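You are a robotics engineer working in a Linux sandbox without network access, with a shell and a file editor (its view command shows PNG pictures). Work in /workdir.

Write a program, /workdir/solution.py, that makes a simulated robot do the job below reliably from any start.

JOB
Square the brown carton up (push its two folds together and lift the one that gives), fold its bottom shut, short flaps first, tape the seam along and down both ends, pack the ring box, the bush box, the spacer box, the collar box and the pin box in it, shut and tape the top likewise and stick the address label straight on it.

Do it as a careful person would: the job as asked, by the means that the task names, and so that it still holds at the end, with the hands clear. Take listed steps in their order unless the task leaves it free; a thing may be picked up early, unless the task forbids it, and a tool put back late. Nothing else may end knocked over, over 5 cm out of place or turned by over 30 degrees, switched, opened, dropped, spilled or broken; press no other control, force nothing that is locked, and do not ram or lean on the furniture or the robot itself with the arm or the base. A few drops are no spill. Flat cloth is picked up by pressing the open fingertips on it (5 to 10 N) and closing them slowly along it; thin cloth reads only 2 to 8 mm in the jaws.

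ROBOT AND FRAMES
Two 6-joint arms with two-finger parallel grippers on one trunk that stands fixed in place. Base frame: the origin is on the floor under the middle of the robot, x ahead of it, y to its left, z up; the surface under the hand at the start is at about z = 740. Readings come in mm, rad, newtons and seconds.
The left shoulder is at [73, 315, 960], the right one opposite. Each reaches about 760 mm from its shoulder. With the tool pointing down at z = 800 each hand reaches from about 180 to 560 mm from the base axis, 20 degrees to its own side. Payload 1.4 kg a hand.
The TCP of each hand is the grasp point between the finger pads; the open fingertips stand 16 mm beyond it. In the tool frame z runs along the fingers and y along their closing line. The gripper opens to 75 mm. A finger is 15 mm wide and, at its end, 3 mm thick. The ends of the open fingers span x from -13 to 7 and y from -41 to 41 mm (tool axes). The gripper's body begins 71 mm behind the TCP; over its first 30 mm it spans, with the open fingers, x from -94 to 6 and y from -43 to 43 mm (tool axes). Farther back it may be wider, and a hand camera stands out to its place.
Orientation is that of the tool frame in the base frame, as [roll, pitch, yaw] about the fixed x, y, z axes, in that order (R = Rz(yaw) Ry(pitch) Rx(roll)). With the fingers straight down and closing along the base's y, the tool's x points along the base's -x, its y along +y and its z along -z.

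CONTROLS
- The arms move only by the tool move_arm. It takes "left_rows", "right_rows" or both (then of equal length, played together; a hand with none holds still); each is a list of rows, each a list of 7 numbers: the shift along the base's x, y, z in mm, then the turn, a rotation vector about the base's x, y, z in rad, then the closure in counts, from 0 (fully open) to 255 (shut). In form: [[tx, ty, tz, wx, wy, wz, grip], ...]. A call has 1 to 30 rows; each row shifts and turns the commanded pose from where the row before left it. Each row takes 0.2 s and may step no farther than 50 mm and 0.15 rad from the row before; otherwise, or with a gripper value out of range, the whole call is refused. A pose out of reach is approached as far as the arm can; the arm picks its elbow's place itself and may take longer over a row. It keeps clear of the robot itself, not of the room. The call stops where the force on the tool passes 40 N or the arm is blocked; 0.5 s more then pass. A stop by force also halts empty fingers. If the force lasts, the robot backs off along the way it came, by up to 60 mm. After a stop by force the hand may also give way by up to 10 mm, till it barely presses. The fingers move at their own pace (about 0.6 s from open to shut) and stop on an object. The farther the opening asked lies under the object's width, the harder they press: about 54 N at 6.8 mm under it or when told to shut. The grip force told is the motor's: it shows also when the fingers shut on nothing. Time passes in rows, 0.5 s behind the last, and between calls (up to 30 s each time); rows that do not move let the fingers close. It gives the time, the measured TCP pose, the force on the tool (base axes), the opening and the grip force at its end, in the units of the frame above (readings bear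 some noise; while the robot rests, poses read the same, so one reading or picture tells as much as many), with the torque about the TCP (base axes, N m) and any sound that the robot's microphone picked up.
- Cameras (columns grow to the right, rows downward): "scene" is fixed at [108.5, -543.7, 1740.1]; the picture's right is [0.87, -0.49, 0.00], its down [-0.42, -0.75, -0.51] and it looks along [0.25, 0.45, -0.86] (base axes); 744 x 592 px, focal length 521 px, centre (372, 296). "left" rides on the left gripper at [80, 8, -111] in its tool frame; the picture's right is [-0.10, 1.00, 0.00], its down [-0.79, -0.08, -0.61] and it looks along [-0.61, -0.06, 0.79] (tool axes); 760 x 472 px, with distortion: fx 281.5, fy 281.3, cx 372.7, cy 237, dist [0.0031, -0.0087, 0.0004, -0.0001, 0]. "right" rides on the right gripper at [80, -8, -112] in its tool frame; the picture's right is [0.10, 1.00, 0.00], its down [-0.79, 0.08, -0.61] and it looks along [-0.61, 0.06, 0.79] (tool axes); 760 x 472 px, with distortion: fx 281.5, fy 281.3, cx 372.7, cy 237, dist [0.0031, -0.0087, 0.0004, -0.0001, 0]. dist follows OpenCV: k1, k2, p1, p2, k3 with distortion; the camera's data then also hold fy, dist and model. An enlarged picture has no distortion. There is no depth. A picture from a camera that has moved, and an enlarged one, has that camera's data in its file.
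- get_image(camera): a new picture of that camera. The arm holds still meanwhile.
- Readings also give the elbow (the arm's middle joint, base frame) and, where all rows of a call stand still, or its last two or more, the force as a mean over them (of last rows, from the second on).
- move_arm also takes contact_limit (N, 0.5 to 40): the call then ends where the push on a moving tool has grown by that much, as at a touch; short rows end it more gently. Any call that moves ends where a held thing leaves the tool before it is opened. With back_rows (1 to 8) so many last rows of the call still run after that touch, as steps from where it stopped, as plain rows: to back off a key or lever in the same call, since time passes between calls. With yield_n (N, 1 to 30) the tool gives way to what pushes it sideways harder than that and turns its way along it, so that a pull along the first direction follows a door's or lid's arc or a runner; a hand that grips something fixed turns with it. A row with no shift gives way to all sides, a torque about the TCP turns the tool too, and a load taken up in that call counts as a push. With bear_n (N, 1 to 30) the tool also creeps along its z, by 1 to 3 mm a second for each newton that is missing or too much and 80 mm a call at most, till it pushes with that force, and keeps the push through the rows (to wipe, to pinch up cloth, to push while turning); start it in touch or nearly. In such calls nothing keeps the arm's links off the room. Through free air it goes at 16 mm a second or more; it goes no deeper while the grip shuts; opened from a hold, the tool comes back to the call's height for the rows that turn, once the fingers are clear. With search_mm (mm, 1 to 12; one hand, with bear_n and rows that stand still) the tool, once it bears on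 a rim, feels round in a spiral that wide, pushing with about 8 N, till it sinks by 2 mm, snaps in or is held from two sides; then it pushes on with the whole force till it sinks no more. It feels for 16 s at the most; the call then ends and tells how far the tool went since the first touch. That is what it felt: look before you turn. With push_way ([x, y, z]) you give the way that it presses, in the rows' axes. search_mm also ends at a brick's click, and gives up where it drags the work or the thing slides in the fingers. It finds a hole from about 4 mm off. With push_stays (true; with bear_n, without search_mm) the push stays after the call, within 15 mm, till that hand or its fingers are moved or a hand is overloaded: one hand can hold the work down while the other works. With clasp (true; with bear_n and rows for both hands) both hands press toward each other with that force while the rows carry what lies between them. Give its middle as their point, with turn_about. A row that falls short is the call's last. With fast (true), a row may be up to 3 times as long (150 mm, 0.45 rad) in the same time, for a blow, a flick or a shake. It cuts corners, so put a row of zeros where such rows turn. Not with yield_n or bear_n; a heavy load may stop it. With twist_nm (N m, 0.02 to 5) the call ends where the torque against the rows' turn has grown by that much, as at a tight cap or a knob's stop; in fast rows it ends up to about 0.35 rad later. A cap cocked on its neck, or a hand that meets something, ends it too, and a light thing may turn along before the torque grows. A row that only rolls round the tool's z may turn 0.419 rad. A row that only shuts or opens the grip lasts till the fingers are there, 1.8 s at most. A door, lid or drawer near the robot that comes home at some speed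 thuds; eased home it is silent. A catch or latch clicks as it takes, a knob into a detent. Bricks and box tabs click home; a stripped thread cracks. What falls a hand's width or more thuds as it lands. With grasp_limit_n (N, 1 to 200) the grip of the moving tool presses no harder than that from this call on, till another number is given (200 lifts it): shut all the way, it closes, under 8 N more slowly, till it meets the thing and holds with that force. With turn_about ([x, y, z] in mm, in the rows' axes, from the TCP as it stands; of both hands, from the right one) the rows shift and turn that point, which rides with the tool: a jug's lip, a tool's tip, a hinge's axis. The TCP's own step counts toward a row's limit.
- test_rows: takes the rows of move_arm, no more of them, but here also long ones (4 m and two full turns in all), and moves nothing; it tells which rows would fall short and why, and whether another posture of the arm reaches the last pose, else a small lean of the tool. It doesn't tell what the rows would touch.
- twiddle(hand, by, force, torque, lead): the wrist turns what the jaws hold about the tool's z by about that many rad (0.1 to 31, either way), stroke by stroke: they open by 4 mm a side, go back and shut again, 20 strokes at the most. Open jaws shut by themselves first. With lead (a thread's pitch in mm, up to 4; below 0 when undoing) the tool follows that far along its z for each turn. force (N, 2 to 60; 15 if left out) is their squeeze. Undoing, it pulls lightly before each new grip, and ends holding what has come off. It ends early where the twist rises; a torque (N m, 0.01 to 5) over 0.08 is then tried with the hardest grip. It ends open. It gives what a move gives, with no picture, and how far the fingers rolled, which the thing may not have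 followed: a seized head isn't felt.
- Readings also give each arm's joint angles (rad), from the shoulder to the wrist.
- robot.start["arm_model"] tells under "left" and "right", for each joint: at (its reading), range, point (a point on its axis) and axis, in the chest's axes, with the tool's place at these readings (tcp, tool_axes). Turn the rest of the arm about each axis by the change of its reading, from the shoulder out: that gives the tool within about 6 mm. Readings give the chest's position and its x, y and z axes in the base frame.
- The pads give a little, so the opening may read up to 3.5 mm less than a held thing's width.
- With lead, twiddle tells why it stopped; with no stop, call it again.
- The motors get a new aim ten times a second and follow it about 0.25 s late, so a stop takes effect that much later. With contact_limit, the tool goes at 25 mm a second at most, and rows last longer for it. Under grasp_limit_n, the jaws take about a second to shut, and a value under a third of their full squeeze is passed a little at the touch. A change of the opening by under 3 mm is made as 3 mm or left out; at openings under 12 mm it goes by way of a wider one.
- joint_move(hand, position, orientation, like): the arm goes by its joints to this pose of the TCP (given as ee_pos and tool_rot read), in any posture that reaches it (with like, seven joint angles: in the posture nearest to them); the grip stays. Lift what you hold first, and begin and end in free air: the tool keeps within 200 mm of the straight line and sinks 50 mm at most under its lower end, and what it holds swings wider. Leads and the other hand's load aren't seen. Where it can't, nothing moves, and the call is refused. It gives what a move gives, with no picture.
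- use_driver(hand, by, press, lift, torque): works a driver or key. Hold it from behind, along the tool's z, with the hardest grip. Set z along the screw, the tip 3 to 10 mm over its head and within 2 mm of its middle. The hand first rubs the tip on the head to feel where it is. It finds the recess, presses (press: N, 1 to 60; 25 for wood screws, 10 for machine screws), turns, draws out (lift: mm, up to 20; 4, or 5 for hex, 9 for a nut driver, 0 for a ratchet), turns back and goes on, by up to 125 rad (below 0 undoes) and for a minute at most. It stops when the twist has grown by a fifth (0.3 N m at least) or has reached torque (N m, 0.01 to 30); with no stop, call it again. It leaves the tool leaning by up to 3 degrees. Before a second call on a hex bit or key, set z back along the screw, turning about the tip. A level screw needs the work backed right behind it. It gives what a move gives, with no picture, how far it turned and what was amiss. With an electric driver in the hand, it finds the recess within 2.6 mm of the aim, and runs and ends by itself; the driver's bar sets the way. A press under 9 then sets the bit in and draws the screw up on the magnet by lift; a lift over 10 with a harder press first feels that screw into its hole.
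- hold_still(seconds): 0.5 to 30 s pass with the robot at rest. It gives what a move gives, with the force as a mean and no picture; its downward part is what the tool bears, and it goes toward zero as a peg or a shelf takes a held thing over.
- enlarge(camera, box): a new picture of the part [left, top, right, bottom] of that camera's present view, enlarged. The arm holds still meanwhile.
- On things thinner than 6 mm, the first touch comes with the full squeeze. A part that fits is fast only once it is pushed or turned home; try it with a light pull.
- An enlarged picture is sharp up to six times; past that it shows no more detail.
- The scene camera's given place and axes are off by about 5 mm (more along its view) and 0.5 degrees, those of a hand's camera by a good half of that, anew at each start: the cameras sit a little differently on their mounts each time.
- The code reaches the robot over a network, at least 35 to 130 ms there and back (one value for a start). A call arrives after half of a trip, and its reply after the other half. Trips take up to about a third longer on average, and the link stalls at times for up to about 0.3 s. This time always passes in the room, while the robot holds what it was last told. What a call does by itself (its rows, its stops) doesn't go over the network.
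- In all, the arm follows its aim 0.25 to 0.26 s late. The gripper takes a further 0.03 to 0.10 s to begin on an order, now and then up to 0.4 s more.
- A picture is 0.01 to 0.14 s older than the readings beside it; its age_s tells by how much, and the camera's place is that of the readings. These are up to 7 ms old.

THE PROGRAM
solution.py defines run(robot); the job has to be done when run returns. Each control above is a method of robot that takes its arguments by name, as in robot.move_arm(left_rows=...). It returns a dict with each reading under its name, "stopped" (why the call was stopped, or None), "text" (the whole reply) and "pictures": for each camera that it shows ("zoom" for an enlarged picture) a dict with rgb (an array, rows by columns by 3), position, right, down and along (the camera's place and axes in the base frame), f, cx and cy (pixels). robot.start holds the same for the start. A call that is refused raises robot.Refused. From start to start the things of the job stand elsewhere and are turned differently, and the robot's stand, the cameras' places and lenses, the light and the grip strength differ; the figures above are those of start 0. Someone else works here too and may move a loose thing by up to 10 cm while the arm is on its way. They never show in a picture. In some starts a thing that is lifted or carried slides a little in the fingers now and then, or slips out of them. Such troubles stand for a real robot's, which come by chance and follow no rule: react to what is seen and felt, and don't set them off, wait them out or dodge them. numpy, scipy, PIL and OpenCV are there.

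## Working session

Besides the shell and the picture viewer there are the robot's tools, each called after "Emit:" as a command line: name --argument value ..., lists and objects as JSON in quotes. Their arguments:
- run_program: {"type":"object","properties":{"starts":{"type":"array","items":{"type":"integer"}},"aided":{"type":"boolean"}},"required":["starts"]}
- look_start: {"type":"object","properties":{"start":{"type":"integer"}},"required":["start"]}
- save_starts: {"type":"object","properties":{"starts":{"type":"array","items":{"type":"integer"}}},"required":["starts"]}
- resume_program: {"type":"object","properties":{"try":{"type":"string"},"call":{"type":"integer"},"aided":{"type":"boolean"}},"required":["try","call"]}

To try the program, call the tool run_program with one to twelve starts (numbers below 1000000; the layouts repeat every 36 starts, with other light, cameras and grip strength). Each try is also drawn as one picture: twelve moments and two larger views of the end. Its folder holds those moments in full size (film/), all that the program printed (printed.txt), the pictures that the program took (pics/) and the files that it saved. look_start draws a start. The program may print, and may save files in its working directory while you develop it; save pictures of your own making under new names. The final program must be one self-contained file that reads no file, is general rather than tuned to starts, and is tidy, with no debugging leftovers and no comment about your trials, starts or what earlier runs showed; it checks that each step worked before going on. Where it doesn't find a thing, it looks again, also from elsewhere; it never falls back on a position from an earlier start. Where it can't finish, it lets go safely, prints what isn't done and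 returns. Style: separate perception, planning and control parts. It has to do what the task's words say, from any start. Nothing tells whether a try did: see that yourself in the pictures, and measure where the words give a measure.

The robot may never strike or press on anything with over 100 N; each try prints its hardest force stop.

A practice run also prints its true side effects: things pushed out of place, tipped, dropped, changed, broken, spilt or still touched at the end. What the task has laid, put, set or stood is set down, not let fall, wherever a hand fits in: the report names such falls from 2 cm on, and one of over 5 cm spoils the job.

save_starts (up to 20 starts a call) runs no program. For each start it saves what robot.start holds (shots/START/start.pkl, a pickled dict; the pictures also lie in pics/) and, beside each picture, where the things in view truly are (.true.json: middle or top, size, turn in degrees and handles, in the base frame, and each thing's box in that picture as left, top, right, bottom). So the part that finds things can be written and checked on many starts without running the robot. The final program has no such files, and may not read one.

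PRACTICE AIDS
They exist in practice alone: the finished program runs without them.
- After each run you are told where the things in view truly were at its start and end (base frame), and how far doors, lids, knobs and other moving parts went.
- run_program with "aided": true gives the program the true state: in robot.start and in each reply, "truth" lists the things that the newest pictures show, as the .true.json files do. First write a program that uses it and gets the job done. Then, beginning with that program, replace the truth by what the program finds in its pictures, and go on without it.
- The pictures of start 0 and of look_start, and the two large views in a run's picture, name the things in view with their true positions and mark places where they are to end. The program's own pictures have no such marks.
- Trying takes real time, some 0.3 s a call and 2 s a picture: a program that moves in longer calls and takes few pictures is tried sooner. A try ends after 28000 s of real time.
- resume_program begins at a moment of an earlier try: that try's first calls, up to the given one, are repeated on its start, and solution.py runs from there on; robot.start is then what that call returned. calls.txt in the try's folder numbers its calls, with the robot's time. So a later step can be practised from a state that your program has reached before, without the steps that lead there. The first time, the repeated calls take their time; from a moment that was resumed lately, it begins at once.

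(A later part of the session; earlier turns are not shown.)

```bash
cd /workdir && cat src/30_plan.py src/32_carton_plan.py src/40_ctrl.py
```

```text
# =============================================================================
# Planning: free space and ways through it
# =============================================================================

Body = namedtuple('Body', 'hand q gap carried')        # carried: solids in the tool frame


def body_points(body):
    return np.vstack([hand_points(body.gap)] + [solid.points(20.0) for solid in body.carried])


def body_solids(body):
    tool = tool_pose(body.hand, body.q)
    return arm_solids(body.hand, body.q, body.gap) + [solid._replace(pose=tool @ solid.pose) for solid in body.carried]


def room_at(hand, q, on_tool, solids):
    """How far the arm is from the solids and the table."""
    points = arm_points(hand, q, on_tool)
    return min(clearance(points, solids), points[:, 2].min() - TABLE)


def margin(hand, poses):
    return min(solve_arm(hand, pose)[1] for pose in poses)


def joint_span(q0, q1):
    """Roughly how far any part of the arm moves between two postures (mm)."""
    return float(np.abs(q1 - q0) @ vec(8, 7, 6, 4, 3.5, 2.5))


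def joint_line(q0, q1, step=30.0):
    count = int(joint_span(q0, q1) / step) + 1
    return [q0 + (q1 - q0) * (i + 1) / count for i in range(count)]


def plan_way(body, goal, solids, wanted=28.0):
    """Postures from the body's to the goal posture that keep clear of the solids, or None."""
    hand, start, on_tool = body.hand, body.q, body_points(body)
    ends = [(q, room_at(hand, q, on_tool, solids) - 2) for q in (start, goal)]

    def free(q):
        needed = min([wanted] + [room + 0.08 * joint_span(q, end) for end, room in ends])
        return room_at(hand, q, on_tool, solids) >= needed

    def passable(q0, q1):
        line = joint_line(q0, q1)
        return all(free(q) for q in line[2::5] + [q for i, q in enumerate(line) if i % 5 != 2])

    if passable(start, goal):
        return [goal]
    dice = np.random.default_rng(0)
    trees = [[(start, [start])], [(goal, [goal])]]
    for attempt in range(900):
        grown, other = trees[attempt % 2], trees[1 - attempt % 2]
        spread = 0.4 + attempt / 150
        q = start + (goal - start) * dice.uniform(-0.1, 1.1) if attempt % 4 < 2 else grown[dice.integers(len(grown))][0]
        q = q + spread * (dice.normal(size=6) * vec(12, 14, 16, 18, 10, 10) - vec(0, 10, 0, 0, 0, 0))
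        q = np.clip(q, np.maximum(LIMITS[:, 0] + 8, vec(-80, -25, 35, -90, 0, -120)), LIMITS[:, 1] - 8)
        near, trail = min(grown, key=lambda node: joint_span(node[0], q))
        if not free(q) or not passable(near, q):
            continue
        grown.append((q, trail + [q]))
        for end, rest in sorted(other, key=lambda node: joint_span(node[0], q))[:2]:
            if passable(q, end):
                way = trail + [q] + rest[::-1]
                return shortened(way[::-1] if attempt % 2 else way, passable)[1:]
    return None


def shortened(way, passable):
    """The way with its corners cut wherever that is passable."""
    for _ in range(2):
        way = [q for a, b in zip(way, way[1:]) for q in (a, (a + b) / 2)] + way[-1:]
        out, i = way[:1], 0
        while i < len(way) - 1:
            i = next(j for j in range(len(way) - 1, i, -1) if j == i + 1 or passable(way[i], way[j]))
            out.append(way[i])
        way = out[::-1]
    return way


# =============================================================================
# Planning: how the hands work the carton
# =============================================================================

CLASP_GAP = 64.0


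def clasp_pose(hand, spot, pitch, slant):
    """Both fingertips on an end wall at spot (x, z), in the carton's frame.

    The fingers slant toward the way that pitch names; with a slant above 0 their flat side faces the wall."""
    side = SIDE[hand]
    along = vec(cos(pitch), 0, -sin(pitch))
    fingers = cos(slant) * vec(0, -side, 0) + sin(slant) * along
    return placed((spot[0], side * (LENGTH / 2 + 3), spot[1]), axes(fingers, -along), (5 if slant > 0 else -8, 0, 16))


def off_wall(hand, clasp, distance):
    return clasp.shifted(0, SIDE[hand] * distance, 0)


def best_clasp(hand, carton, path, spot, solids):
    """The clasp that has most room all along the carton's path, and that room."""
    own, on_tool = carton.at(ORIGIN).solids(), hand_points(CLASP_GAP)
    options = []
    for pitch, slant in product(range(-180, 180, 10), (-25, -15, 20, 30, 40, 48)):
        clasp = clasp_pose(hand, spot, pitch, slant)
        away = off_wall(hand, clasp, 28)
        poses = [path[0] @ away, path[-1] @ away] + [frame @ clasp for frame in path]
        if margin(hand, poses[:2]) > 0:
            options.append((min(margin(hand, poses), 25 - abs(slant - 25) / 10), clasp, poses))
    best = (-1e3, None)
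    for score, clasp, poses in sorted(options, key=lambda option: -option[0]):
        if score > best[0]:
            score = min([score, clearance(clasp.at(PALM), own)]
                        + [room_at(hand, solve_arm(hand, pose)[0], on_tool, solids) for pose in poses])
            best = max(best, (score, clasp), key=lambda option: option[0])
    return best[1], best[0]


def slide_path(carton, goal):
    return [carton.pose.toward(goal, share) for share in np.linspace(0, 1, 5)]


def tumble_path(carton, goal):
    """A quarter turn forward about the carton's length, just clear of the table, that ends at goal (x, y, yaw)."""
    start = flat_pose(carton.pose.p[0], carton.pose.p[1], heading(carton.pose))
    tilt = start.R.T @ carton.pose.R
    path = []
    for angle in np.linspace(0, 90, 10):
        level = start.toward(flat_pose(*goal), angle / 90)
        path.append(carton.at(Pose(level.p, level.R @ rot_y(angle) @ tilt)).rested().pose.shifted(0, 0, 13))
    return [carton.pose] + path + [path[-1].shifted(0, 0, -13)]


def heading(pose):
    """The yaw of a carton whose y is level."""
    return deg(math.atan2(-pose.R[0, 1], pose.R[1, 1]))


def gun_over(seam, u, z, lean):
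    """The gun with its roller at (u, z) in the seam's frame and its handle leaning toward +u."""
    x, y = vec(-sin(lean), 0, -cos(lean)), vec(-cos(lean), 0, sin(lean))
    return seam @ placed((u, 0, z), np.column_stack([x, y, np.cross(x, y)]), ROLLER)


def roof_pose(seam, u, z):
    """The open left hand astride the seam."""
    return seam @ placed((u, 0, z), axes((-sin(48), 0, -cos(48)), (1, 0, 0)), (3, 0, 16))


def best_prop(seam, solids):
    """Where the left fingertips can press on the carton with most room from the solids."""
    on_tool, best = hand_points(10), (-1e3, None)
    for u, w, yaw, lean, roll in product((-30, 0, 30), (-30, 0, 30), (-45, -30, -15), (28, 36, 44), (-80, -50, 0)):
        pose = placed(seam.at(u, w, 0), rot_z(yaw) @ rot_y(-lean) @ DOWN @ rot_z(roll), TIP)
        q, spare = solve_arm('left', pose)
        if 2 * spare > best[0]:
            room = min(2 * spare, clearance(arm_points('left', q, on_tool), solids), 50) - lean / 4 - abs(w) / 10
            best = max(best, (room, pose), key=lambda option: option[0])
    return best[1]

# =============================================================================
# Control: soft arms with friction
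# =============================================================================

JOINT_READINGS = [0, 1, 3, 4, 5, 6]
JOINT_STIFFNESS = vec(80, 80, 80, 10, 10, 10)             # N m per rad
JOINT_DRAG = vec(0.33, 0.27, 0.35, 0.50, 0.72, 0.75)      # degrees that friction holds a joint back ...
DRAG_BY_LOAD = vec(0.09, 0.095, 0.09, 0.33, 0.33, 0.33)   # ... and more for each N m that it bears
JOINT_SAG = vec(0.05, -0.08, -0.28, 0.1, 0, 0)
LINK_WEIGHTS = ((11.8, (0, 0, 132)), (9.8, (130, 0, 50)), (4.4, (70, 0, 40)), (3.9, (30, 0, 0)), (7.4, (-40, 0, -80)))
ROW_TIME, ROW_SHIFT, ROW_TURN, CALL_ROWS = 0.2, 48.0, 8.3, 30
OPEN, SHUT, FULL_GAP = 0, 255, 75.0


def closure(gap):
    return int(round(np.clip(SHUT * (1 - gap / FULL_GAP), OPEN, SHUT)))


def wrench(pose, force, tool_point):
    """Force and torque about the TCP for a force that the tool exerts at one of its points."""
    return np.r_[force, np.cross(pose.R @ np.asarray(tool_point, float), force) / 1000]


def weight_torques(hand, q):
    """What the arm's own weight asks of the shoulder, elbow and wrist."""
    links = arm_links(hand, q)
    way = links[0].R[:, 0] * cos(q[1]) + links[0].R[:, 2] * sin(q[1])
    torques = np.zeros(6)
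    for j in range(3):
        torques[j + 1] = -sum(weight * (link.at(middle) - links[j].p) @ way
                              for link, (weight, middle) in list(zip(links, LINK_WEIGHTS))[j:]) / 1000
    return torques


class Arm:
    """One arm's state: where it is wanted, what was sent and what it reads."""

    def __init__(self, hand, reply):
        self.hand = hand
        self.offset = np.zeros(6)       # true joint angles less the read ones
        self.lead = np.zeros(6)         # added to the command to overcome friction
        self.torque = np.zeros(6)       # what the joints are asked to exert on the world
        self.load = None                # weight and its middle (tool frame) of what is carried
        self.carried = []               # its shape (tool frame)
        self.grip = OPEN
        self.take(reply)
        self.forget_command()

    def take(self, reply):
        self.read = np.degrees(np.array(reply[self.hand + '_joint angles'])[JOINT_READINGS])
        self.opening = float(reply[self.hand + '_finger_gap'])
        self.force = np.array(reply[self.hand + '_force'], float)

    def forget_command(self):
        """Take the arm's present place as its command, as after a stop."""
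        self.lead, self.torque = np.zeros(6), np.zeros(6)
        self.aim = self.pose
        self.sent = tool_pose(self.hand, self.read)

    @property
    def q(self):
        return self.read + self.offset

    @property
    def pose(self):
        return tool_pose(self.hand, self.q)

    @property
    def body(self):
        return Body(self.hand, solve_arm(self.hand, self.aim)[0], self.opening, self.carried)

    @property
    def miss(self):
        """Joint angles still missing to the aim."""
        return solve_arm(self.hand, self.aim)[0] - self.q

    def drag(self, q):
        return JOINT_DRAG + DRAG_BY_LOAD * np.abs(weight_torques(self.hand, q) + self.torque)

    def command(self, q):
        q = q - self.offset + JOINT_SAG + self.lead + np.degrees(self.torque / JOINT_STIFFNESS)
        return tool_pose(self.hand, np.clip(q, LIMITS[:, 0] + 0.3, LIMITS[:, 1] - 0.3))

    def commands(self, path, push):
        """Poses to send so that the tool truly follows path while exerting push(pose)."""
        before = solve_arm(self.hand, self.aim)[0]
        before -= np.clip(self.miss, -0.6, 0.6)
        torque, out = self.torque, []
        for i, pose in enumerate(path):
            q = solve_arm(self.hand, pose)[0]
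            asked = push(pose) if push else np.zeros(6)
            if self.load:
                asked = asked + wrench(pose, self.load[0] * UP, self.load[1])
            share = min(1.0, (i + 1) / min(3, len(path)))
            self.torque = torque + share * (jacobian(self.hand, q).T @ asked - torque)
            drag = 0.95 * self.drag(q)
            self.lead = np.clip(self.lead + 5 * (q - before), -drag, drag)
            out.append(self.command(q))
            before = q
        self.aim = path[-1]
        return out

    def nudges(self):
        """Poses to send that ease each joint up to its aim."""
        q, miss = solve_arm(self.hand, self.aim)[0], self.miss
        drag, way = self.drag(q), np.sign(miss)
        short = way * self.lead > 0.7 * drag
        lead = np.where(short, self.lead + 0.9 * miss, 0.85 * drag * way)
        lead = np.clip(np.where(np.abs(miss) > 0.15, lead, self.lead), -3.5, 3.5)
        start, out = self.lead, []
        for share in (0.55, 0.8, 0.93, 1.0):
            self.lead = start + share * (lead - start)
            out.append(self.command(q))
        return out


def timed(routes, speed, turn_speed):
    """Sample the hands' routes (equally many waypoints each) once a row, easing in and out."""
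    count = len(next(iter(routes.values())))
    spans = []
    for i in range(count - 1):
        gaps = [route[i].gap(route[i + 1]) for route in routes.values()]
        spans.append(max(1e-6, max(max(d / speed, a / turn_speed) for d, a in gaps)))
    marks = np.r_[0, np.cumsum(spans)]
    rows = int(math.ceil(marks[-1] / ROW_TIME + 1.2))
    weights = np.ones(rows)
    weights[0], weights[-1] = 0.6, 0.3
    if rows > 3:
        weights[-2] = 0.7
    places = np.interp(np.cumsum(weights) / weights.sum() * marks[-1], marks, np.arange(count))
    paths = {}
    for hand, route in routes.items():
        index = np.minimum(places.astype(int), count - 2)
        paths[hand] = [route[i].toward(route[i + 1], s - i) for i, s in zip(index, places)]
    return paths


class Rig:
    """Both arms and the cameras."""

    def __init__(self, robot):
        self.robot = robot
        self.arms = {hand: Arm(hand, robot.start) for hand in SIDE}
        self.stopped, self.heard = None, ''

    def __getitem__(self, hand):
        return self.arms[hand]

    def call(self, name, **arguments):
        reply = getattr(self.robot, name)(**arguments)
        if 'left_joint angles' in reply:
            for arm in self.arms.values():
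                arm.take(reply)
        text = reply.get('text') or ''
        self.heard += ''.join(line for line in text.split('\n') if line.startswith('heard'))
        self.stopped = reply.get('stopped') or ('out of reach' if 'out of reach' in text else None)
        return reply

    def send(self, commands, **options):
        """Play the commanded poses; too long steps are split. False if the robot stopped early."""
        rows, self.heard = {hand: [] for hand in commands}, ''
        for step in zip(*commands.values()):
            gaps = [self[hand].sent.gap(pose) for hand, pose in zip(commands, step)]
            parts = max(1, int(math.ceil(max(max(d / ROW_SHIFT, a / ROW_TURN) for d, a in gaps))))
            for hand, pose in zip(commands, step):
                arm = self[hand]
                row = np.r_[pose.p - arm.sent.p, to_rotvec(pose.R @ arm.sent.R.T)] / parts
                rows[hand] += [[float(v) for v in row] + [int(arm.grip)]] * parts
                arm.sent = pose
        total = len(next(iter(rows.values())))
        for first in range(0, total, CALL_ROWS):
            self.call('move_arm', **{hand + '_rows': part[first:first + CALL_ROWS] for hand, part in rows.items()},
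                      **options)
            if self.stopped:
                for hand in commands:
                    self[hand].forget_command()
                return False
        return True

    def move(self, speed=150.0, turn=32.0, push=None, rest=0, **routes):
        """Move along straight lines through the given waypoints, hands in step."""
        routes = {hand: [route] if isinstance(route, Pose) else list(route) for hand, route in routes.items()}
        longest = max(len(route) for route in routes.values())
        routes = {hand: [self[hand].aim] + route + route[-1:] * (longest - len(route))
                  for hand, route in routes.items()}
        paths = timed(routes, speed, turn)
        return self.send({hand: self[hand].commands(path + path[-1:] * rest, (push or {}).get(hand))
                          for hand, path in paths.items()})

    def swing(self, speed=210.0, turn=42.0, **ways):
        """Move through the given postures along straight lines in joint space."""
        routes = {}
        for hand, way in ways.items():
            way = np.array([self[hand].body.q] + list(way))
            marks = np.cumsum([0] + [joint_span(a, b) + 1e-6 for a, b in zip(way, way[1:])])
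            places = np.linspace(0, marks[-1], 41)[1:]
            postures = np.column_stack([np.interp(places, marks, angles) for angles in way.T])
            routes[hand] = [tool_pose(hand, q) for q in postures]
        return self.move(speed, turn, **routes)

    def settle(self, *hands, within=1.5, tries=2):
        """Nudge free hands until they read where they are wanted."""
        for _ in range(tries):
            gaps = {hand: self[hand].aim.gap(self[hand].pose) for hand in hands}
            commands = {hand: self[hand].nudges() for hand, (distance, angle) in gaps.items()
                        if distance > within or angle > within / 2}
            if not commands or not self.send(commands):
                break

    def jaws(self, rows=1, limit=None, **gaps):
        """Set the openings (mm) while the arms stand still."""
        for hand, gap in gaps.items():
            self[hand].grip = closure(gap)
        options = {} if limit is None else {'grasp_limit_n': limit}
        return self.send({hand: [self[hand].sent] * rows for hand in gaps}, **options)

    def home_command(self, hand, goal):
        """Go by the joints to goal, which makes the robot's command known exactly."""
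        arm = self[hand]
        q = solve_arm(hand, goal)[0] - arm.offset
        sent = tool_pose(hand, q)
        self.call('joint_move', hand=hand, position=[float(v) for v in sent.p],
                  orientation=[float(v) for v in Rotation.from_matrix(sent.R).as_euler('xyz')],
                  like=[float(v) for v in np.radians(np.insert(q, 2, 0.0))])
        arm.forget_command()
        if not self.stopped:
            arm.aim, arm.sent, arm.lead = goal, sent, np.zeros(6)
```

```bash
cd /workdir && cat src/50_moves.py src/60_job.py dev/dev.py dev/build.py dev/e1.py dev/e2.py dev/e3.py
```

```text
# =============================================================================
# Control: moves that know the room
# =============================================================================

def pressing(force, tool_point=TIP):
    return lambda pose: wrench(pose, force, tool_point)


class Mover:
    """Moves the arms among the things on the table."""

    def __init__(self, rig, world):
        self.rig, self.world = rig, world

    def around(self, hand, *left_out):
        """What a hand has to keep clear of."""
        return self.world.solids(*left_out) + body_solids(self.rig[OTHER[hand]].body)

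    def travel(self, **goals):
        """Take free hands to their goals by ways that touch nothing."""
        rig = self.rig
        postures = {hand: solve_arm(hand, goal)[0] for hand, goal in goals.items()}
        ways = {hand: plan_way(rig[hand].body, q, self.around(hand)) for hand, q in postures.items()}
        if len(ways) == 2 and all(ways.values()) and self.keep_apart(ways):
            return self.check(rig.swing(**ways))
        for count, hand in enumerate(sorted(ways, key=lambda hand: ways[hand] is None)):
            way = plan_way(rig[hand].body, postures[hand], self.around(hand)) if count else ways[hand]
            way = way or plan_way(rig[hand].body, postures[hand], self.around(hand), 10.0)
            if not way:
                raise Trouble('no free way for the %s hand' % hand)
            self.check(rig.swing(**{hand: way}))

    def keep_apart(self, ways):
        """Whether the arms stay apart if they go their ways at once."""
        lines = {}
        for hand, way in ways.items():
            body = self.rig[hand].body
            lines[hand] = [body._replace(q=q) for a, b in zip([body.q] + way, way) for q in joint_line(a, b)]
        on_tool = body_points(lines['left'][0])
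        for share in np.linspace(0, 0.999, 14):
            left, right = (lines[hand][int(share * len(lines[hand]))] for hand in SIDE)
            if clearance(arm_points('left', left.q, on_tool), body_solids(right)) < 35:
                return False
        return True

    def move(self, *arguments, **routes):
        self.check(self.rig.move(*arguments, **routes))

    def check(self, went_through):
        if not went_through:
            raise Stopped(self.rig.stopped)

    def carry(self, path, spot, squeeze=9.0):
        """Clasp the carton's end walls between the hands and take it along the path."""
        rig, carton = self.rig, self.world.carton
        clasps = {}
        for hand in SIDE:
            clasps[hand], room = best_clasp(hand, carton, path, spot, self.world.solids('carton'))
            if room < -3:
                raise Trouble('the %s hand cannot clasp the carton' % hand)

        def both(*frames, off=0.0):
            return {hand: [frame @ off_wall(hand, clasp, off) for frame in frames] for hand, clasp in clasps.items()}

        def squeezing(hand):
            inward = clasps[hand].R.T @ vec(0, -SIDE[hand] * squeeze, 0)
            return lambda pose: wrench(pose, pose.R @ inward + 0.6 * UP, TIP)

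        push = {hand: squeezing(hand) for hand in SIDE}
        rig.jaws(left=CLASP_GAP, right=CLASP_GAP)
        self.travel(**{hand: poses[0] for hand, poses in both(path[0], off=28).items()})
        self.move(60, **both(path[0], off=7))
        rig.settle(*SIDE)
        self.move(30, push=push, rest=2, **both(path[0]))
        self.move(85, 25, push=push, **both(*path[1:-1]))
        self.move(35, 20, push=push, **both(path[-1]))
        self.world.carton = carton.at(path[-1])
        self.move(30, rest=1, **both(path[-1], off=3))
        self.move(80, **both(path[-1], off=28))


# =============================================================================
# The job, step by step
# =============================================================================

TAPE_GRASP = Pose(vec(45, 0, 0), rot_z(180) @ DOWN)       # the right hand in the gun's frame
TAB, WALL = 54.0, LENGTH / 2 + 2.7 + ROLLER_RADIUS        # the roller's way down an end wall, and its u there
START_LEAN, END_LEAN = -15.0, 62.0


class Taper:
    """Runs the tape gun over the carton: up the right end, along the seam and down the left end."""

    def __init__(self, mover, grasp):
        self.mover, self.rig, self.grasp = mover, mover.rig, grasp
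        self.seam = mover.world.carton.seam
        self.prop, self.weight = None, 0.0      # the left hand's pose on the carton and its push

    @property
    def roller(self):
        return self.seam.local((self.rig['right'].pose @ self.grasp.inverse()).at(ROLLER))

    def hand(self, u, z, lean):
        return gun_over(self.seam, u, z, lean) @ self.grasp

    def roll(self, *places, push=(0, 0), speed=35, rest=0):
        """Move the roller through places (u, z, lean), pushing along u and z. Gives what was heard."""
        routes = {'right': [self.hand(*place) for place in places]}
        pushes = {'right': pressing(self.seam.R @ vec(push[0], 0, push[1]), self.grasp.inverse().at(ROLLER))}
        if self.prop:
            routes['left'] = self.prop
            pushes['left'] = pressing(self.seam.R @ vec(-0.4 * push[0], 0, -self.weight))
        self.mover.move(speed, push=pushes, rest=rest, **routes)
        return self.rig.heard

    def anchor(self, axis, expected):
        """Shift the seam's frame to where the roller feels the carton."""
        self.seam = self.seam.shifted(self.seam.R[:, axis] * (self.roller[axis] - expected))

# ---------------- dev only
import pickle, base64, os, sys
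np.set_printoptions(precision=1, suppress=True, linewidth=200)
KNOWN={6:([0.14,0.95,-0.28,-0.25,-0.52,-1.55],[-0.34,0.66,0.22,-0.6,0,-3.18]),13:([0.49,0.29,-0.11,1.12,0.37,1.68],[-0.87,0,0.13,1.19,-1.94,-1.8])}
def plain(o):
    if isinstance(o,Pose): return ('POSE',o.p,o.R)
    if isinstance(o,(Block,Drum)): return [plain(v) for v in o]
    if isinstance(o,dict): return {k:plain(v) for k,v in o.items()}
    if isinstance(o,list): return [plain(v) for v in o]
    return o
def unplain(o):
    if isinstance(o,tuple) and len(o)==3 and isinstance(o[0],str) and o[0]=='POSE': return Pose(o[1],o[2])
    if isinstance(o,dict): return {k:unplain(v) for k,v in o.items()}
    if isinstance(o,list): return [unplain(v) for v in o]
    return o
class Dev(Rig):
    def __init__(s,robot,start=None,say=False):
        Rig.__init__(s,robot); s.n=0; s.T={}; s.log={}; s.mem={}; s.say=say; s.t=0; s.calls=[]
        s.scene={k:v for k,v in (robot.start.get('pictures') or {}).get('scene',{}).items() if k!='rgb'}
        if RESUME:
            st=unplain(pickle.loads(base64.b64decode(RESUME)))
            for h in SIDE:
                s[h].__dict__.update(st['arms'][h])
            s.n=st['n']; s.T=st['T']; s.mem=st['mem']; s.scene=st['scene']
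            for h in SIDE: s[h].carried=[(Block if len(c)==2 else Drum)(*c) for c in s[h].carried]
        elif start in KNOWN:
            for h,o in zip(SIDE,KNOWN[start]): s[h].offset=vec(*o); s[h].forget_command()
        for t in robot.start.get('truth') or []: s.T[t['name']]=t
    def call(s,name,**a):
        r=Rig.call(s,name,**a); s.n+=1; s.t=r.get('time_s',s.t)
        for t in r.get('truth') or []: s.T[t['name']]=t
        s.calls.append((s.n,name,{k:v for k,v in r.items() if k!='pictures'}))
        for l in (r.get('text') or '').split('\n'):
            if 'out of reach' in l or 'sound' in l.lower() or 'heard' in l or 'microphone' in l: print('  !!',s.n,l[:200])
        if r.get('stopped'): print('  !! stopped',s.n,r['stopped'])
        return r
    def mark(s,what=''):
        s.log[s.n]=pickle.dumps(plain(dict(arms={h:dict(s[h].__dict__) for h in SIDE},n=s.n,T=s.T,mem=s.mem,scene=s.scene)))
        if what: print('== mark',s.n,what,'t',s.t)
    def save(s): s.mark(); pickle.dump((s.log,s.calls),open('log.pkl','wb'))
    def send(s,commands,**o):
        ok=Rig.send(s,commands,**o); s.mark()
        if s.say:
            for h in commands:
                a=s[h]; print(s.n,h[0].upper(),a.pose.p,'e',a.pose.p-a.aim.p,'dq',-a.miss,'g%.0f'%a.opening)
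        return ok
    def move(s,speed=150.0,turn=32.0,push=None,rest=0,**routes):
        for h,r in routes.items():
            for p in ([r] if isinstance(r,Pose) else r):
                q,m=solve_arm(h,p)
                if m<1: print('  !! reach',h,p.p,q,round(m,1)); break
        return Rig.move(s,speed,turn,push,rest,**routes)
    def shot(s,cam='scene'):
        r=s.call('get_image',camera=cam)['pictures'][cam]; s.mark(); return r
    def zoom(s,X,rr):
        p=s.scene; d=np.array(X,float)-p['position']; z=d@p['along']; u=p['cx']+p['f']*(d@p['right'])/z; v=p['cy']+p['f']*(d@p['down'])/z; h=rr*p['f']/z
        W,H=744,592
        r=s.call('enlarge',camera='scene',box=[int(max(0,u-h*W/H)),int(max(0,v-h)),int(min(W,u+h*W/H)),int(min(H,v+h))])['pictures']['zoom']; s.mark(); return r
    def see(s,X,rr=260):
        s.T={k:v for k,v in s.T.items() if 'now' not in v}; s.zoom(X,rr); s.angles()
    def angles(s):
        c=s.T.get('brown carton',{})
        short=lambda k: ''.join(w[0] for w in k.split()[2:4])
        print('   #%d'%s.n,' '.join('%s=%.0f'%(short(k),t['now']) for k,t in sorted(s.T.items(),key=lambda a:a[0].split()[3:4]+a[0].split()[2:3]) if 'now' in t),c.get('centre'),c.get('size'),c.get('yaw'),c.get('tilt'))
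def guarded(f):
    def run(robot):
        import traceback
        g=Dev(robot,START)
        try: f(g)
        except Exception: traceback.print_exc(file=sys.stdout)
        g.save()
    return run
def tipzoom(g,h,w=110): 
    g.call('enlarge',camera=h,box=[372-w,200-int(w*.62),372+w,200+int(w*.62)]); g.mark()
def force(*F): return lambda pose: np.r_[vec(*F),0,0,0]

def gun_pose(g):
    t=g.T['red tape gun']; return flat_pose(*t['centre'][:2],t['yaw'],t['centre'][2])@Pose(vec(-93,-17.5,0),np.eye(3))
def look_pose(at,frm,h='left',roll=0):
    d=unit(vec(*at)-vec(*frm)); R=axes(d,-UP if abs(d[2])<0.95 else vec(-1,0,0))@rot_z(roll)@rot_y(17)
    return placed(frm,R,(80,0,-111))
def flat_frame(g):
    t=g.T['brown carton']; return flat_pose(t['centre'][0],t['centre'][1],t['yaw']+90)
def opened(g): return max([abs(t['now']-(180 if 'back' in k else 0)) for k,t in g.T.items() if 'wall' in k] or [0])
class TW:
    """world from truth"""
    def __init__(s,g,carton=None): s.g=g; s.carton=carton; s.held=set()
    def things(s):
        g=s.g; S={}
        for k,t in g.T.items():
            if k.endswith('box'): S[k]=[Block(flat_pose(*t['centre'][:2],t['yaw'],t['centre'][2]),vec(*t['size'])/2)]
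        if 'red tape gun' in g.T: S['gun']=gun_solids(gun_pose(g))
        if 'address label' in g.T and 'feeder' not in g.mem:
            t=g.T['address label']; g.mem['feeder']=flat_pose(*t['centre'][:2],t['yaw']+90)
        if 'feeder' in g.mem: S['feeder']=[block(g.mem['feeder'],(-57,-60,0),(90,60,76))]
        if s.carton: S['carton']=s.carton.solids()
        return S
    def solids(s,*out): return STAND+[x for k,v in s.things().items() if k not in out and k not in s.held for x in v]
def true_carton(g,upper,lower,sgn):
    t=g.T['brown carton']; Y=flat_pose(*t['centre'][:2],t['yaw']+90)
    return Carton(Y@Pose(vec(87*sgn,0,0),np.eye(3)),upper,lower).rested()
import sys,glob,pickle,base64
# build.py exp.py start [run call]
exp=sys.argv[1]; start=int(sys.argv[2]); res=''
if len(sys.argv)>3:
    d=glob.glob('/workdir/runs/%s*'%sys.argv[3]); d=[x for x in d if x.endswith('start%d'%start)] or d
    log,_=pickle.load(open(d[0]+'/log.pkl','rb')); res=base64.b64encode(log[int(sys.argv[4])]).decode(); print(d[0])
src=''.join(open(f).read() for f in sorted(glob.glob('/workdir/src/*.py')))
src+='\nSTART=%d\nRESUME=%r\n'%(start,res)+open('/workdir/dev/dev.py').read()
for e in exp.split(','): src+=open('/workdir/dev/%s.py'%e).read()
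open('/workdir/solution.py','w').write(src); compile(src,'solution.py','exec')
@guarded
def run(g):
    U={**SHUT_FLAPS,'near':45,'far':45}
    W=TW(g,true_carton(g,U,SHUT_FLAPS,-1)); M=Mover(g,W); print(W.carton.pose.p)
    M.carry(slide_path(W.carton,flat_pose(465,-55,32,W.carton.pose.p[2])),(0,15),11); g.mark('shifted')
    g.see(vec(400,-200,780),330); W.carton=true_carton(g,U,SHUT_FLAPS,-1); print(W.carton.pose.p,W.carton.pose.yaw)
    G=gun_pose(g); P=G@TAPE_GRASP; g.jaws(right=50); M.travel(right=P.shifted(0,0,60)); M.move(70,right=P); g.settle('right'); g.jaws(3,right=0)
    W.held.add('gun'); a=g['right']; a.load=(GUN_WEIGHT,TAPE_GRASP.inverse().at(GUN_MIDDLE)); a.carried=gun_solids(TAPE_GRASP.inverse())
    M.move(80,right=P.shifted(0,0,70)); T=Taper(M,TAPE_GRASP); g.jaws(left=72)
    M.travel(right=T.hand(-215,-20,-20),left=roof_pose(T.seam,10,95)); M.move(80,left=roof_pose(T.seam,0,68)); g.settle(*SIDE); g.see(T.seam.p,200); g.mark('over')
    for z,f,gap in ((27,5,72),(6,9,60),(1,11,36)):
        g['left'].grip=closure(gap); M.move(50,push={'left':pressing(-f*UP)},rest=1,left=roof_pose(T.seam,0,z))
    T.prop,T.weight=g['left'].aim,11; g.see(T.seam.p,200); g.mark('held')
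    T.roll((-160,-TAB,-15),speed=70); g.settle('right'); g.mark('ready')
    for F in (2,3,4,5,6,7):
        heard=T.roll((-WALL,-TAB,-15),push=(F,0),rest=1); print(F,T.roller,heard); T.anchor(0,-WALL)
        if heard: break
    g.mark('stuck')
    T.roll((-WALL,-10,-15),push=(F+.5,0)); print(T.roller); T.anchor(0,-WALL); g.see(T.seam.at(-60,0,0),170)
    T.roll((-WALL-3,-8,-15),(-WALL,18,-15),(-98,20,-15),speed=50); print(T.roller)
    for F in (2,3,4,5,6):
        heard=T.roll((-100,12,-12),push=(0,-F),rest=1); print(F,T.roller,heard)
        if heard: break
    T.roll((-50,12,-10),push=(.5,-F-.5)); print(T.roller); g.see(T.seam.at(-60,0,0),170); g.mem['seam']=T.seam; g.mark('run')
@guarded
def run(g):
    W=TW(g,true_carton(g,SHUT_FLAPS,SHUT_FLAPS,-1)); M=Mover(g,W); W.held.add('gun'); T=Taper(M,TAPE_GRASP); T.seam=g.mem['seam']; S=T.seam
    print({k:v for k,v in g.T['leaflet'].items()} if 'leaflet' in g.T else '')
    M.move(70,left=[roof_pose(S,6,12),roof_pose(S,40,45)]); g['left'].grip=closure(10)
    M.travel(left=tool_pose('left',vec(-45,10,95,45,88,50))); g.mark('free')
    T.roll((0,12,0),(60,12,15),(113,12,30),push=(.5,-6.5),speed=45); print(T.roller); T.anchor(2,12)
    T.roll((115,18,30),(142,17,50),(146,-14,62),speed=45); g.settle('right'); print(T.roller); g.see(S.p,200); g.mark('round')
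    R=g['right'].body._replace(q=solve_arm('right',T.hand(132,-TAB,62))[0])
    P=best_prop(S,body_solids(R)+body_solids(g['right'].body)); print(S.local(P.at(TIP)),solve_arm('left',P))
    M.travel(left=P.shifted(0,0,25)); T.prop,T.weight=P,11
    T.roll((138,-14,62),rest=1); g.see(S.p,200); g.mark('propped')
    for F in (3,4,5,6,7):
        heard=T.roll((WALL,-14,62),push=(-F,0),rest=1); print(F,T.roller,heard); T.anchor(0,WALL)
        if heard: break
    T.roll((WALL,-TAB,62),push=(-F-.7,0)); print(T.roller); g.see(S.p,200); g.mark('stuck')
    T.roll((WALL+6,-TAB,62)); M.move(60,left=P.shifted(0,0,30)); T.prop=None
    M.travel(left=tool_pose('left',vec(-45,10,95,45,88,50)))
    T.roll((190,-10,58),(200,60,45),speed=80); g.see(S.p,200)
    M.travel(right=T.hand(-150,120,0)); W.held.clear()
    G=flat_pose(325,-330,-82,769); P=G@TAPE_GRASP; W.held.add('gun'); M.travel(right=P.shifted(0,0,50)); M.move(60,right=P.shifted(0,0,-1)); g['right'].load=None; g['right'].carried=[]
    M.move(right=P); g.jaws(3,right=50); M.move(right=P.shifted(0,0,70)); g.see(vec(420,-150,800),330); W.held.clear(); g.mark('gun down')
    M.travel(left=look_pose(S.at(124,0,-30),S.at(280,0,70))); g.shot('left')
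def pinch(F,x,z,pitch,roll=1): return F@placed((x,0,z),axes((cos(pitch),0,-sin(pitch)),(0,roll,0)),TIP)
@guarded
def run(g):
    W=TW(g,true_carton(g,SHUT_FLAPS,SHUT_FLAPS,-1)); M=Mover(g,W); t=g.T['address label']; print(t,g.T['label feeder'])
    F=flat_pose(*t['centre'][:2],t['yaw']+90,t['centre'][2]); g.mem['F']=F
    for r in (1,-1): print(r,solve_arm('left',pinch(F,-42,0,20,r)),room_at('left',solve_arm('left',pinch(F,-42,0,20,r))[0],hand_points(24),W.solids('feeder')))
    g.jaws(left=26); M.travel(left=pinch(F,-85,2,20)); g.settle('left'); g.shot('left'); g.zoom(F.at(-40,0,0),110)
    M.move(40,left=pinch(F,-42,-2,20)); g.settle('left'); g.shot('left'); g.mark('around')
    g.jaws(3,left=0); g.shot('left'); print(g['left'].opening); g.mark('pinched')
    for x,z in ((-60,5),(-100,12),(-150,20),(-190,50)):
        M.move(50,left=pinch(F,x,z,20)); g.shot('left'); print(g['left'].force,g.T['address label']['centre'])
    g.zoom(F.at(-130,0,30),140); g.mark('off')
```

```bash
cd /workdir && cat runs/053_start6/printed.txt; ls runs/053_start6/pics; cat dev/last.py; python3 dev/last.py 9 3 620
```

```text
{'name': 'address label', 'centre': [632.0, 310.0, 815.0], 'size': [76.0, 114.0, 0.0], 'yaw': -103.0, 'tilt': 0, 'foot_top_z': [814.0, 816.0]} {'name': 'label feeder', 'centre': [657.0, 305.0, 777.0], 'size': [120.0, 118.0, 75.0], 'yaw': -103.0, 'tilt': 0, 'foot_top_z': [740.0, 815.0]}
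1 (array([ -2.4,  45.8, 130.4, -65.5,  75.5, -95.4]), np.float64(22.47721310619292)) 18.876647482328508
-1 (array([-15.1,  48.2, 121.7, -57.4,  63.7,  79.7]), np.float64(30.60184515950813)) 54.46612148661143
== mark 498 around t 808.3
0.1
== mark 500 pinched t 809.7
[ 3.3 -0.4 -4. ] [612.0, 313.0, 820.0]
[ 4.3 -1.4 -5.2] [573.0, 323.0, 821.0]
[ 3.2 -2.4 -6.1] [517.0, 337.0, 807.0]
[ 1.8 -0.8 -6.6] [479.0, 345.0, 841.0]
== mark 509 off t 817.0
575_zoom.json
575_zoom.png
580_left.json
580_left.png
581_zoom.json
581_zoom.png
585_left.json
585_left.png
587_left.json
587_left.png
590_left.json
590_left.png
592_left.json
592_left.png
594_left.json
594_left.png
596_left.json
596_left.png
597_zoom.json
597_zoom.png
import glob,sys,os
sys.path.insert(0,'/workdir/dev'); from mont import mont
# last.py n cols w [pattern] [run]
d=sorted(glob.glob('/workdir/runs/%s*'%(sys.argv[5] if len(sys.argv)>5 else '')))[-1]; fs=sorted(glob.glob(d+'/pics/%s.png'%(sys.argv[4] if len(sys.argv)>4 else '*zoom')))[-int(sys.argv[1]):]
mont(fs,'/workdir/view/m.png',int(sys.argv[2]),int(sys.argv[3])); print(d,len(fs))
/workdir/runs/053_start6 3
```

View /workdir/view/m.png

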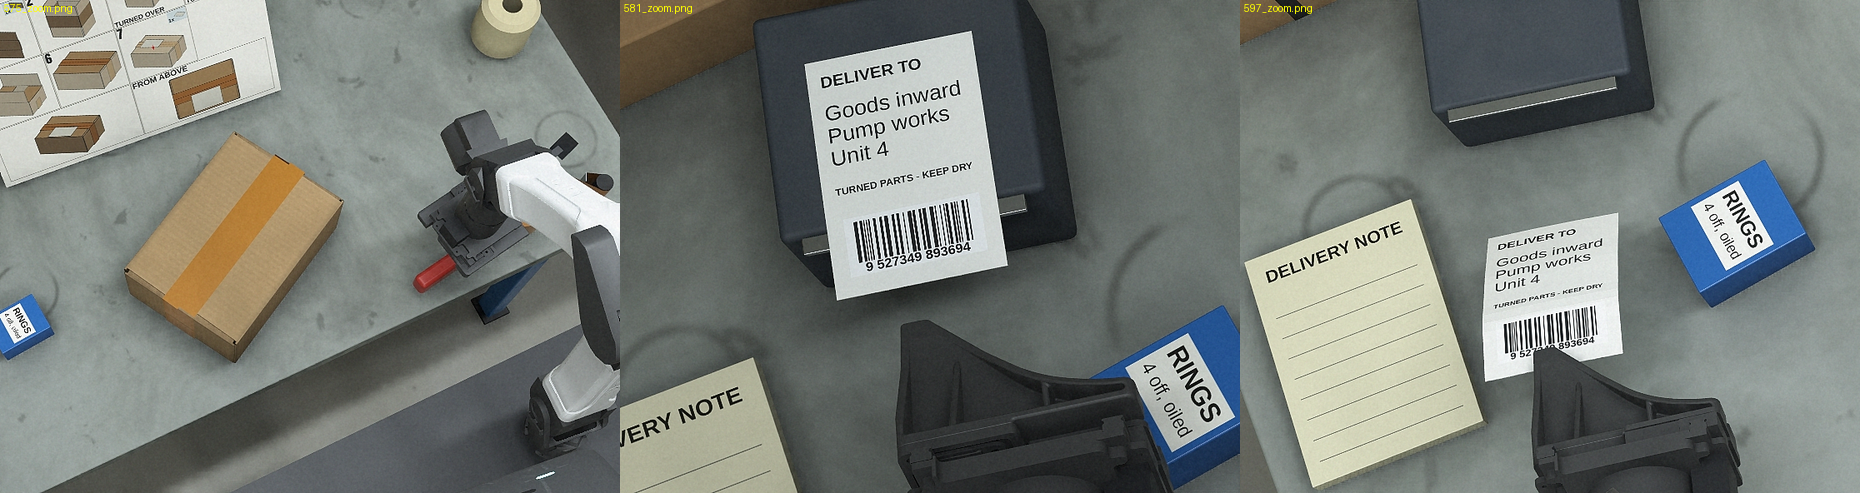

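```bash
cd /workdir && python3 dev/last.py 7 4 470 '*left' && cat dev/old/p1.py dev/old/p2.py
```

```text
/workdir/runs/053_start6 7
GUN_W=4.0; GUN_COM=vec(100,15,0)
def hold_gun(g,Gp): g['right'].load=(GUN_W,Gp.inverse().at(GUN_COM)) if Gp else None
def pick_gun(g,G,Gp):
    P=G@Gp; g.jaws(right=50); g.swing(right=P.shifted(0,0,110)); g.move(80,right=P.shifted(0,0,25)); g.settle('right'); g.move(50,right=P); g.settle('right'); g.jaws(3,right=0); hold_gun(g,Gp)
    g.move(80,right=P.shifted(0,0,110))
def put_gun(g,G,Gp):
    P=G@Gp; g.swing(right=P.shifted(0,0,110)); g.move(70,right=P.shifted(0,0,-1)); hold_gun(g,None); g.move(right=P); g.jaws(3,right=50); g.move(right=P.shifted(0,0,130))
def body(g):
    # centre of the walls from the truth of opposite walls
    T=g.T; a,b=vec(*T['brown carton']['centre']),vec(*T['brown carton back wall']['centre']); return (a+b)/2
def clasp(h,C,x,z,out=0,p0=25,beta=30):
    s=SIDE[h]; m=vec(cos(p0),0,-sin(p0))
    return C@placed((x,s*(124+out),z),axes(cos(beta)*vec(0,-s,0)+sin(beta)*m,-m),(5,0,16))
def tip_over(g,C,goal,x,z,half0,half1,gap=70):
    # C: level frame at the walls' centre; goal: level frame at the centre afterwards
    g.jaws(left=gap,right=gap)
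    both=lambda C,out=0:{h:clasp(h,C,x,z,out) for h in SIDE}
    for h in SIDE: check(g,h,both(C,30)[h],gap)
    g.swing(**both(C.shifted(0,0,70),50)); g.move(**both(C,30)); g.move(60,**both(C,6)); g.settle(*SIDE)
    sq={h:(lambda pose,s=s:wrench(pose,C.R@vec(0,-9*s,0.6),(5,0,16))) for h,s in SIDE.items()}
    g.move(30,push=sq,rest=2,**both(C,-1)); g.see(C.p)
    path=[]
    for a in np.linspace(0,90,10):
        F=C.toward(goal,a/90); low=max(half0*cos(a)+half1*sin(a),0)
        path.append(Pose(vec(*F.p[:2],TABLE+low+14),F.R@rot_y(a)))
    g.move(90,25,push=sq,**{h:[both(F)[h] for F in path] for h in SIDE}); g.see(C.p)
    E=Pose(goal.p,goal.R@rot_y(90))
    g.move(30,push=sq,**both(E)); g.see(C.p)
    g.move(30,rest=1,**both(E,2)); g.move(80,**both(E,35)); g.see(C.p)
    g.move(**both(E.shifted(0,0,60),70))
def margin(h,poses): return min(solve_arm(h,p)[1] for p in poses)
def short_tip(h,S,a,out=0):
    # S: level frame at the height of the short flaps' hinges
    s=SIDE[h]; t=np.interp(a,[0,110,172],[55,42,2]); n=4.5+out; r=np.interp(a,[0,90,120,160],[62,54,54,62])
    p=(0,s*(120-r*sin(a)+n*cos(a)),r*cos(a)+n*sin(a))
    R=rot_y(-np.interp(a,[0,100],[18,0]))@axes((0,-s*sin(t),-cos(t)),(0,s,0))
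    return S@placed(p,R,(np.interp(a,[0,90,150],[-6,3,6]),0,16))
def flap_push(S,s,full=2.8):
    def f(pose):
        p=S.local(pose.at(TIP)); a=deg(math.atan2(120-s*p[1],p[2]))
        return wrench(pose,S.R@vec(0,-s*cos(a),-sin(a))*full*np.clip(a/60,0,1),TIP)
    return f
def fold_shorts(g,S,tops=(150,)):
    both=lambda a,**k:{h:short_tip(h,S,a,**k) for h in SIDE}
    push={h:flap_push(S,s) for h,s in SIDE.items()}
    g.jaws(left=0,right=0); g.swing(**both(0,out=35)); g.move(60,**both(0,out=6)); g.settle(*SIDE)
    a0=0
    for top in tops:
        g.move(70,push=push,**{h:[both(a)[h] for a in np.linspace(a0,top,12)] for h in SIDE}); g.see(S.p,200); a0=75
        g.move(70,**{h:[both(a)[h] for a in np.linspace(top,a0,8)] for h in SIDE}); g.see(S.p,200)
    g.move(70,**{h:both(a0)[h].shifted(0,SIDE[h]*70,50) for h in SIDE}); g.see(S.p,200)
def long_tip(h,S,k,a,r=68,out=0,y=16):
    # k=-1 near flap, +1 far flap
    s=SIDE[h]; n=4.5+out+(np.interp(a,[0,40],[11,0]) if k>0 else 2)
    p=(k*(85-r*sin(a)+n*cos(a)),s*y,4+r*cos(a)+n*sin(a))
    lean=np.interp(a,[0,90],[25,0]) if k<0 else np.interp(a,[0,40],[12,0])*-1
    z=rot_y(k*lean)@vec(0,-s*sin(50),-cos(50))
    return S@placed(p,axes(z,(0,s,0)),(3,0,16))
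def fold_longs(g,S,ks,top=92):
    both=lambda a,**k:{h:long_tip(h,S,ks[h],a,**k) for h in SIDE}
    g.swing(**{h:p.shifted(0,SIDE[h]*30,60) for h,p in both(0,out=25).items()}); g.move(80,**both(0,out=15)); g.settle(*SIDE)
    for a0,a1 in ((0,45),(45,top)):
        g.move(70,**{h:[both(a)[h] for a in np.linspace(a0,a1,5)] for h in SIDE}); g.see(S.p,200)
    g.move(70,**{h:[both(a)[h] for a in np.linspace(top,20,6)]+[both(20)[h].shifted(0,SIDE[h]*90,50)] for h in SIDE}); g.see(S.p,200)
def long_push(S,k,full=4.5):
    def f(pose):
        p=S.local(pose.at(TIP)); a=deg(math.atan2(85-k*p[0],p[2]-4))-4
        return wrench(pose,S.R@vec(-k*cos(a),0,-sin(a))*full*np.clip((a+5)/25,0,1),TIP)
    return f
def shift_carton(g,C,goal,p0=50,gap=70,z=0):
    g.jaws(left=gap,right=gap)
    both=lambda C,out=0:{h:clasp(h,C,0,z,out,p0) for h in SIDE}
    g.swing(**both(C,50)); g.move(60,**both(C,6)); g.settle(*SIDE)
    sq=lambda C:{h:(lambda pose,s=s:wrench(pose,C.R@vec(0,-9*s,0.6),(5,0,16))) for h,s in SIDE.items()}
    g.move(30,push=sq(C),rest=2,**both(C,-1))
    path=[C.shifted(0,0,15)]+[C.toward(goal,t).shifted(0,0,15) for t in (.5,1)]+[goal]
    g.move(80,25,push=sq(C.toward(goal,.5)),**{h:[both(F)[h] for F in path] for h in SIDE})
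    g.move(30,rest=1,**both(goal,2)); g.move(80,**both(goal,50)); g.see(goal.p)
def hold_pose(S,u,z,t=48):
    # S: x along the seam toward the left, origin on the shut flaps
    return S@placed((u,0,z),axes((-sin(t),0,-cos(t)),(1,0,0)),(3,0,16))
def hold_flaps(g,S,u=70,F=10):
    g.jaws(left=72); g.swing(left=hold_pose(S,u+30,120)); g.move(80,left=hold_pose(S,u,66)); g.settle('left'); g.see(S.p,200)
    for z,f,gap in ((25,5,72),(5,9,60),(0,F,36)):
        g['left'].grip=closure(gap)
        g.move(50,push={'left':lambda p:wrench(p,vec(0,0,-f),TIP)},rest=1,left=hold_pose(S,u,z)); g.see(S.p,200)
        print('hold',S.local(g['left'].pose.at(3,0,16)),g['left'].opening)
def gpush(Gp,S,Fu,Fz):
    r=Gp.inverse().at(ROLLER)
    return {'right':lambda p:wrench(p,S.R@vec(Fu,0,Fz),r)}
def roller(g,S,Gp):
    G=g['right'].pose@Gp.inverse(); L=S.inverse()@G
    return np.r_[L.at(ROLLER),deg(math.atan2(-L.R[0,0],-L.R[2,0]))]
def tapes(g): print('   tape',{k:{a:b for a,b in v.items() if a not in('box','name')} for k,v in g.T.items() if 'tape' in k})
def centre(g):
    t=g.T['brown carton']; Y=flat_pose(*t['centre'][:2],t['yaw']+90,t['centre'][2]); return Y@Pose(vec(87,0,0),np.eye(3))
from scipy.spatial import cKDTree
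GUNP=np.vstack([shell((-60,-10,-18),(65,10,18)),shell((180,-45,-29),(247,0,29)),shell((65,-30,-29),(180,0,-25))]+[ring((131,26,z),r,20) for z in(-25,0,25) for r in (54,30)])
def apart(PL,PR,Gp,gap=40):
    return cKDTree(np.vstack([(PR@Gp.inverse()).at(GUNP),arm_points('right',PR,20)])).query(arm_points('left',PL,gap))[0].min()
UPPER=shell((-32,-34,-30),(32,34,295),32.0)
def whole(h,P,gap):
    up=arm_links(h,solve_arm(h,P)[0])[0]; return np.vstack([arm_points(h,P,gap),up.at(UPPER)])
def apart(PL,PR,Gp,gap=20):
    A=whole('left',PL,gap); return int(cKDTree(whole('right',PR,20)).query(A)[0].min()),int(cKDTree((PR@Gp.inverse()).at(GUNP)).query(A)[0].min())
def back(S,z): return placed(S.at(55,30,z),rot_z(-33)@rot_y(-46)@DOWN@rot_z(-42),TIP)
def inspect_left(g,S,Gp):
    q1=solve_arm('left',back(S,50))[0]
    g.move(60,left=back(S,50),right=gun_at(S,160,-45,88)@Gp)
    for q in ((q1[0]-5,18,68,45,85,40),(-45,18,68,45,85,40)): g.swing(left=tool_pose('left',vec(*q)))
    g.move(right=[gun_at(S,200,30,70)@Gp,gun_at(S,150,130,30)@Gp,gun_at(S,-100,100,0)@Gp])
    g.swing(left=look_pose(S.at(124,0,-30),S.at(290,0,50))); g.shot('left')
def tumble(C,goal,half0,half1):
    path=[C]
    for a in np.linspace(0,90,10):
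        F=C.toward(goal,a/90); path.append(Pose(vec(*F.p[:2],TABLE+half0*cos(a)+half1*sin(a)+12),F.R@rot_y(a)))
    return path+[Pose(goal.p,goal.R@rot_y(90))]
def best_clasp(h,path,x,z,gap=70):
    best=None
    for p0 in range(10,75,5):
        for beta in (20,25,30,35,40,45,50):
            P=[clasp(h,path[0],x,z,35,p0,beta)]+[clasp(h,F,x,z,0,p0,beta) for F in path]+[clasp(h,path[-1],x,z,35,p0,beta)]
            m=min(margin(h,P),min(p.at(hand_points(gap))[:,2].min() for p in P[-3:]+P[:2])-TABLE)
            if best is None or m>best[0]: best=(m,p0,beta)
    return best
def carry(g,path,x,z,gap=70,F=9):
    B={h:best_clasp(h,path,x,z) for h in SIDE}; print('clasp',B)
    g.jaws(left=gap,right=gap)
    both=lambda C,out=0:{h:clasp(h,C,x,z,out,*B[h][1:]) for h in SIDE}
    C,E=path[0],path[-1]
    for h in SIDE: check(g,h,both(C,30)[h],gap)
    g.swing(**both(C.shifted(0,0,50),45)); g.move(**both(C,30)); g.move(60,**both(C,6)); g.settle(*SIDE)
    def sq(h):
        R0=clasp(h,ORIGIN,x,z,0,*B[h][1:]).R
        return lambda pose: wrench(pose,pose.R@R0.T@vec(0,-F*SIDE[h],0)+0.6*UP,(5,0,16))
    push={h:sq(h) for h in SIDE}
    g.move(30,push=push,rest=2,**both(C,-1))
    g.move(90,25,push=push,**{h:[both(F)[h] for F in path[1:-1]] for h in SIDE}); g.see(E.p)
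    g.move(30,push=push,**both(E))
    g.move(30,rest=1,**both(E,2)); g.move(80,**both(E,35)); g.see(E.p)
def spread_tip(h,S,a,r=64,inn=0):
    s=SIDE[h]; t=np.interp(a,[0,130],[22,38]); n=3+inn
    p=(0,s*(120+r*sin(a)-n*cos(a)),r*cos(a)+n*sin(a))
    return S@placed(p,axes((0,-s*sin(t),-cos(t)),(0,s,0)),(3,0,16))
def spread_push(S,s,full=2.8):
    def f(pose):
        p=S.local(pose.at(TIP)); a=deg(math.atan2(s*p[1]-120,p[2]))
        return wrench(pose,S.R@vec(0,s*cos(a),-sin(a))*full*np.clip(a/60,0,1),TIP)
    return f
SLOTS={'ring':(28,75,0),'bush':(30,0,0),'spacer':(-33,76,0),'collar':(-31,2,0),'pin':(22,6,34)}
def box_pose(g,n):
    t=g.T[n+' box']; return flat_pose(*t['centre'][:2],t['yaw']+90,t['foot_top_z'][1]),t['size']
def pack(g,n,S):
    h='right' if n=='pin' else 'left'; s=SIDE[h]
    B,size=box_pose(g,n)
    Gs=[Pose(B.at(0,0,-3),B.R@rot_z(a)@DOWN) for a in (0,180)]
    P=max(Gs,key=lambda P:margin(h,[P,P.shifted(0,0,80)])); print(n,margin(h,[P,P.shifted(0,0,80)]))
    g[h].grip=OPEN; g.swing(**{h:P.shifted(0,0,110)}); g.move(100,**{h:P.shifted(0,0,30)}); g.settle(h); g.move(60,**{h:P}); g.jaws(3,**{h:0}); print('gap',g[h].opening)
    g[h].load=(1.5,vec(0,0,12)); g.move(100,**{h:P.shifted(0,0,110)})
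    g.call('hold_still',seconds=0.5); print('F',g[h].force)
    w,u,z=SLOTS[n]; R=axes(-UP,(0,s,0)); at=lambda w,u,z:S@Pose(vec(w,u,z),R)
    zt=748-839+z+size[2]-3
    g.swing(**{h:at(0,s*230,95)}); g.move(**{h:[at(0,s*150,92),at(w*.4,u,55)]}); g.settle(h); g.move(80,**{h:[at(w*.5,u,15),at(w,u,zt+45)]}); g.settle(h)
    g.move(50,**{h:at(w,u,zt)}); print('down',S.local(g[h].pose.p),zt,g[h].force); g[h].load=None
    g.jaws(2,**{h:size[0]+7}); g.move(80,**{h:[at(w,u,zt+25),at(w*.4,u,20),at(0,s*150,80),at(0,s*230,90)]}); g.see(S.p,220)
    t=g.T[n+' box']; print(n,S.local(t['centre']),t['yaw'],t['tilt'])
def short_tip(h,S,a,out=0,w=0):
    s=SIDE[h]; t=np.interp(a,[-90,0,110,172],[76,55,42,2]); n=4.5+out; r=np.interp(a,[-90,0,90,120,160],[70,62,54,54,62])
    p=(w,s*(120-r*sin(a)+n*cos(a)),r*cos(a)+n*sin(a))
    R=rot_y(-np.interp(a,[0,100],[18,0]))@axes((0,-s*sin(t),-cos(t)),(0,s,0))
    return S@placed(p,R,(np.interp(a,[0,90,150],[-6,3,6]),0,16))
def flap_push(S,s,full=2.8,a0=0):
    def f(pose):
        p=S.local(pose.at(TIP)); a=deg(math.atan2(120-s*p[1],p[2])); a+=360*(a<-130)
        return wrench(pose,S.R@vec(0,-s*cos(a),-sin(a))*full*np.clip((a-a0)/60,0,1),TIP)
    return f
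def seam(g,top):
    t=g.T['brown carton']; Y=flat_pose(*t['centre'][:2],t['yaw']+90,top); sgn=1 if top<900 else -1
    return Y@Pose(vec(-87*sgn,0,0),rot_z(90))
```

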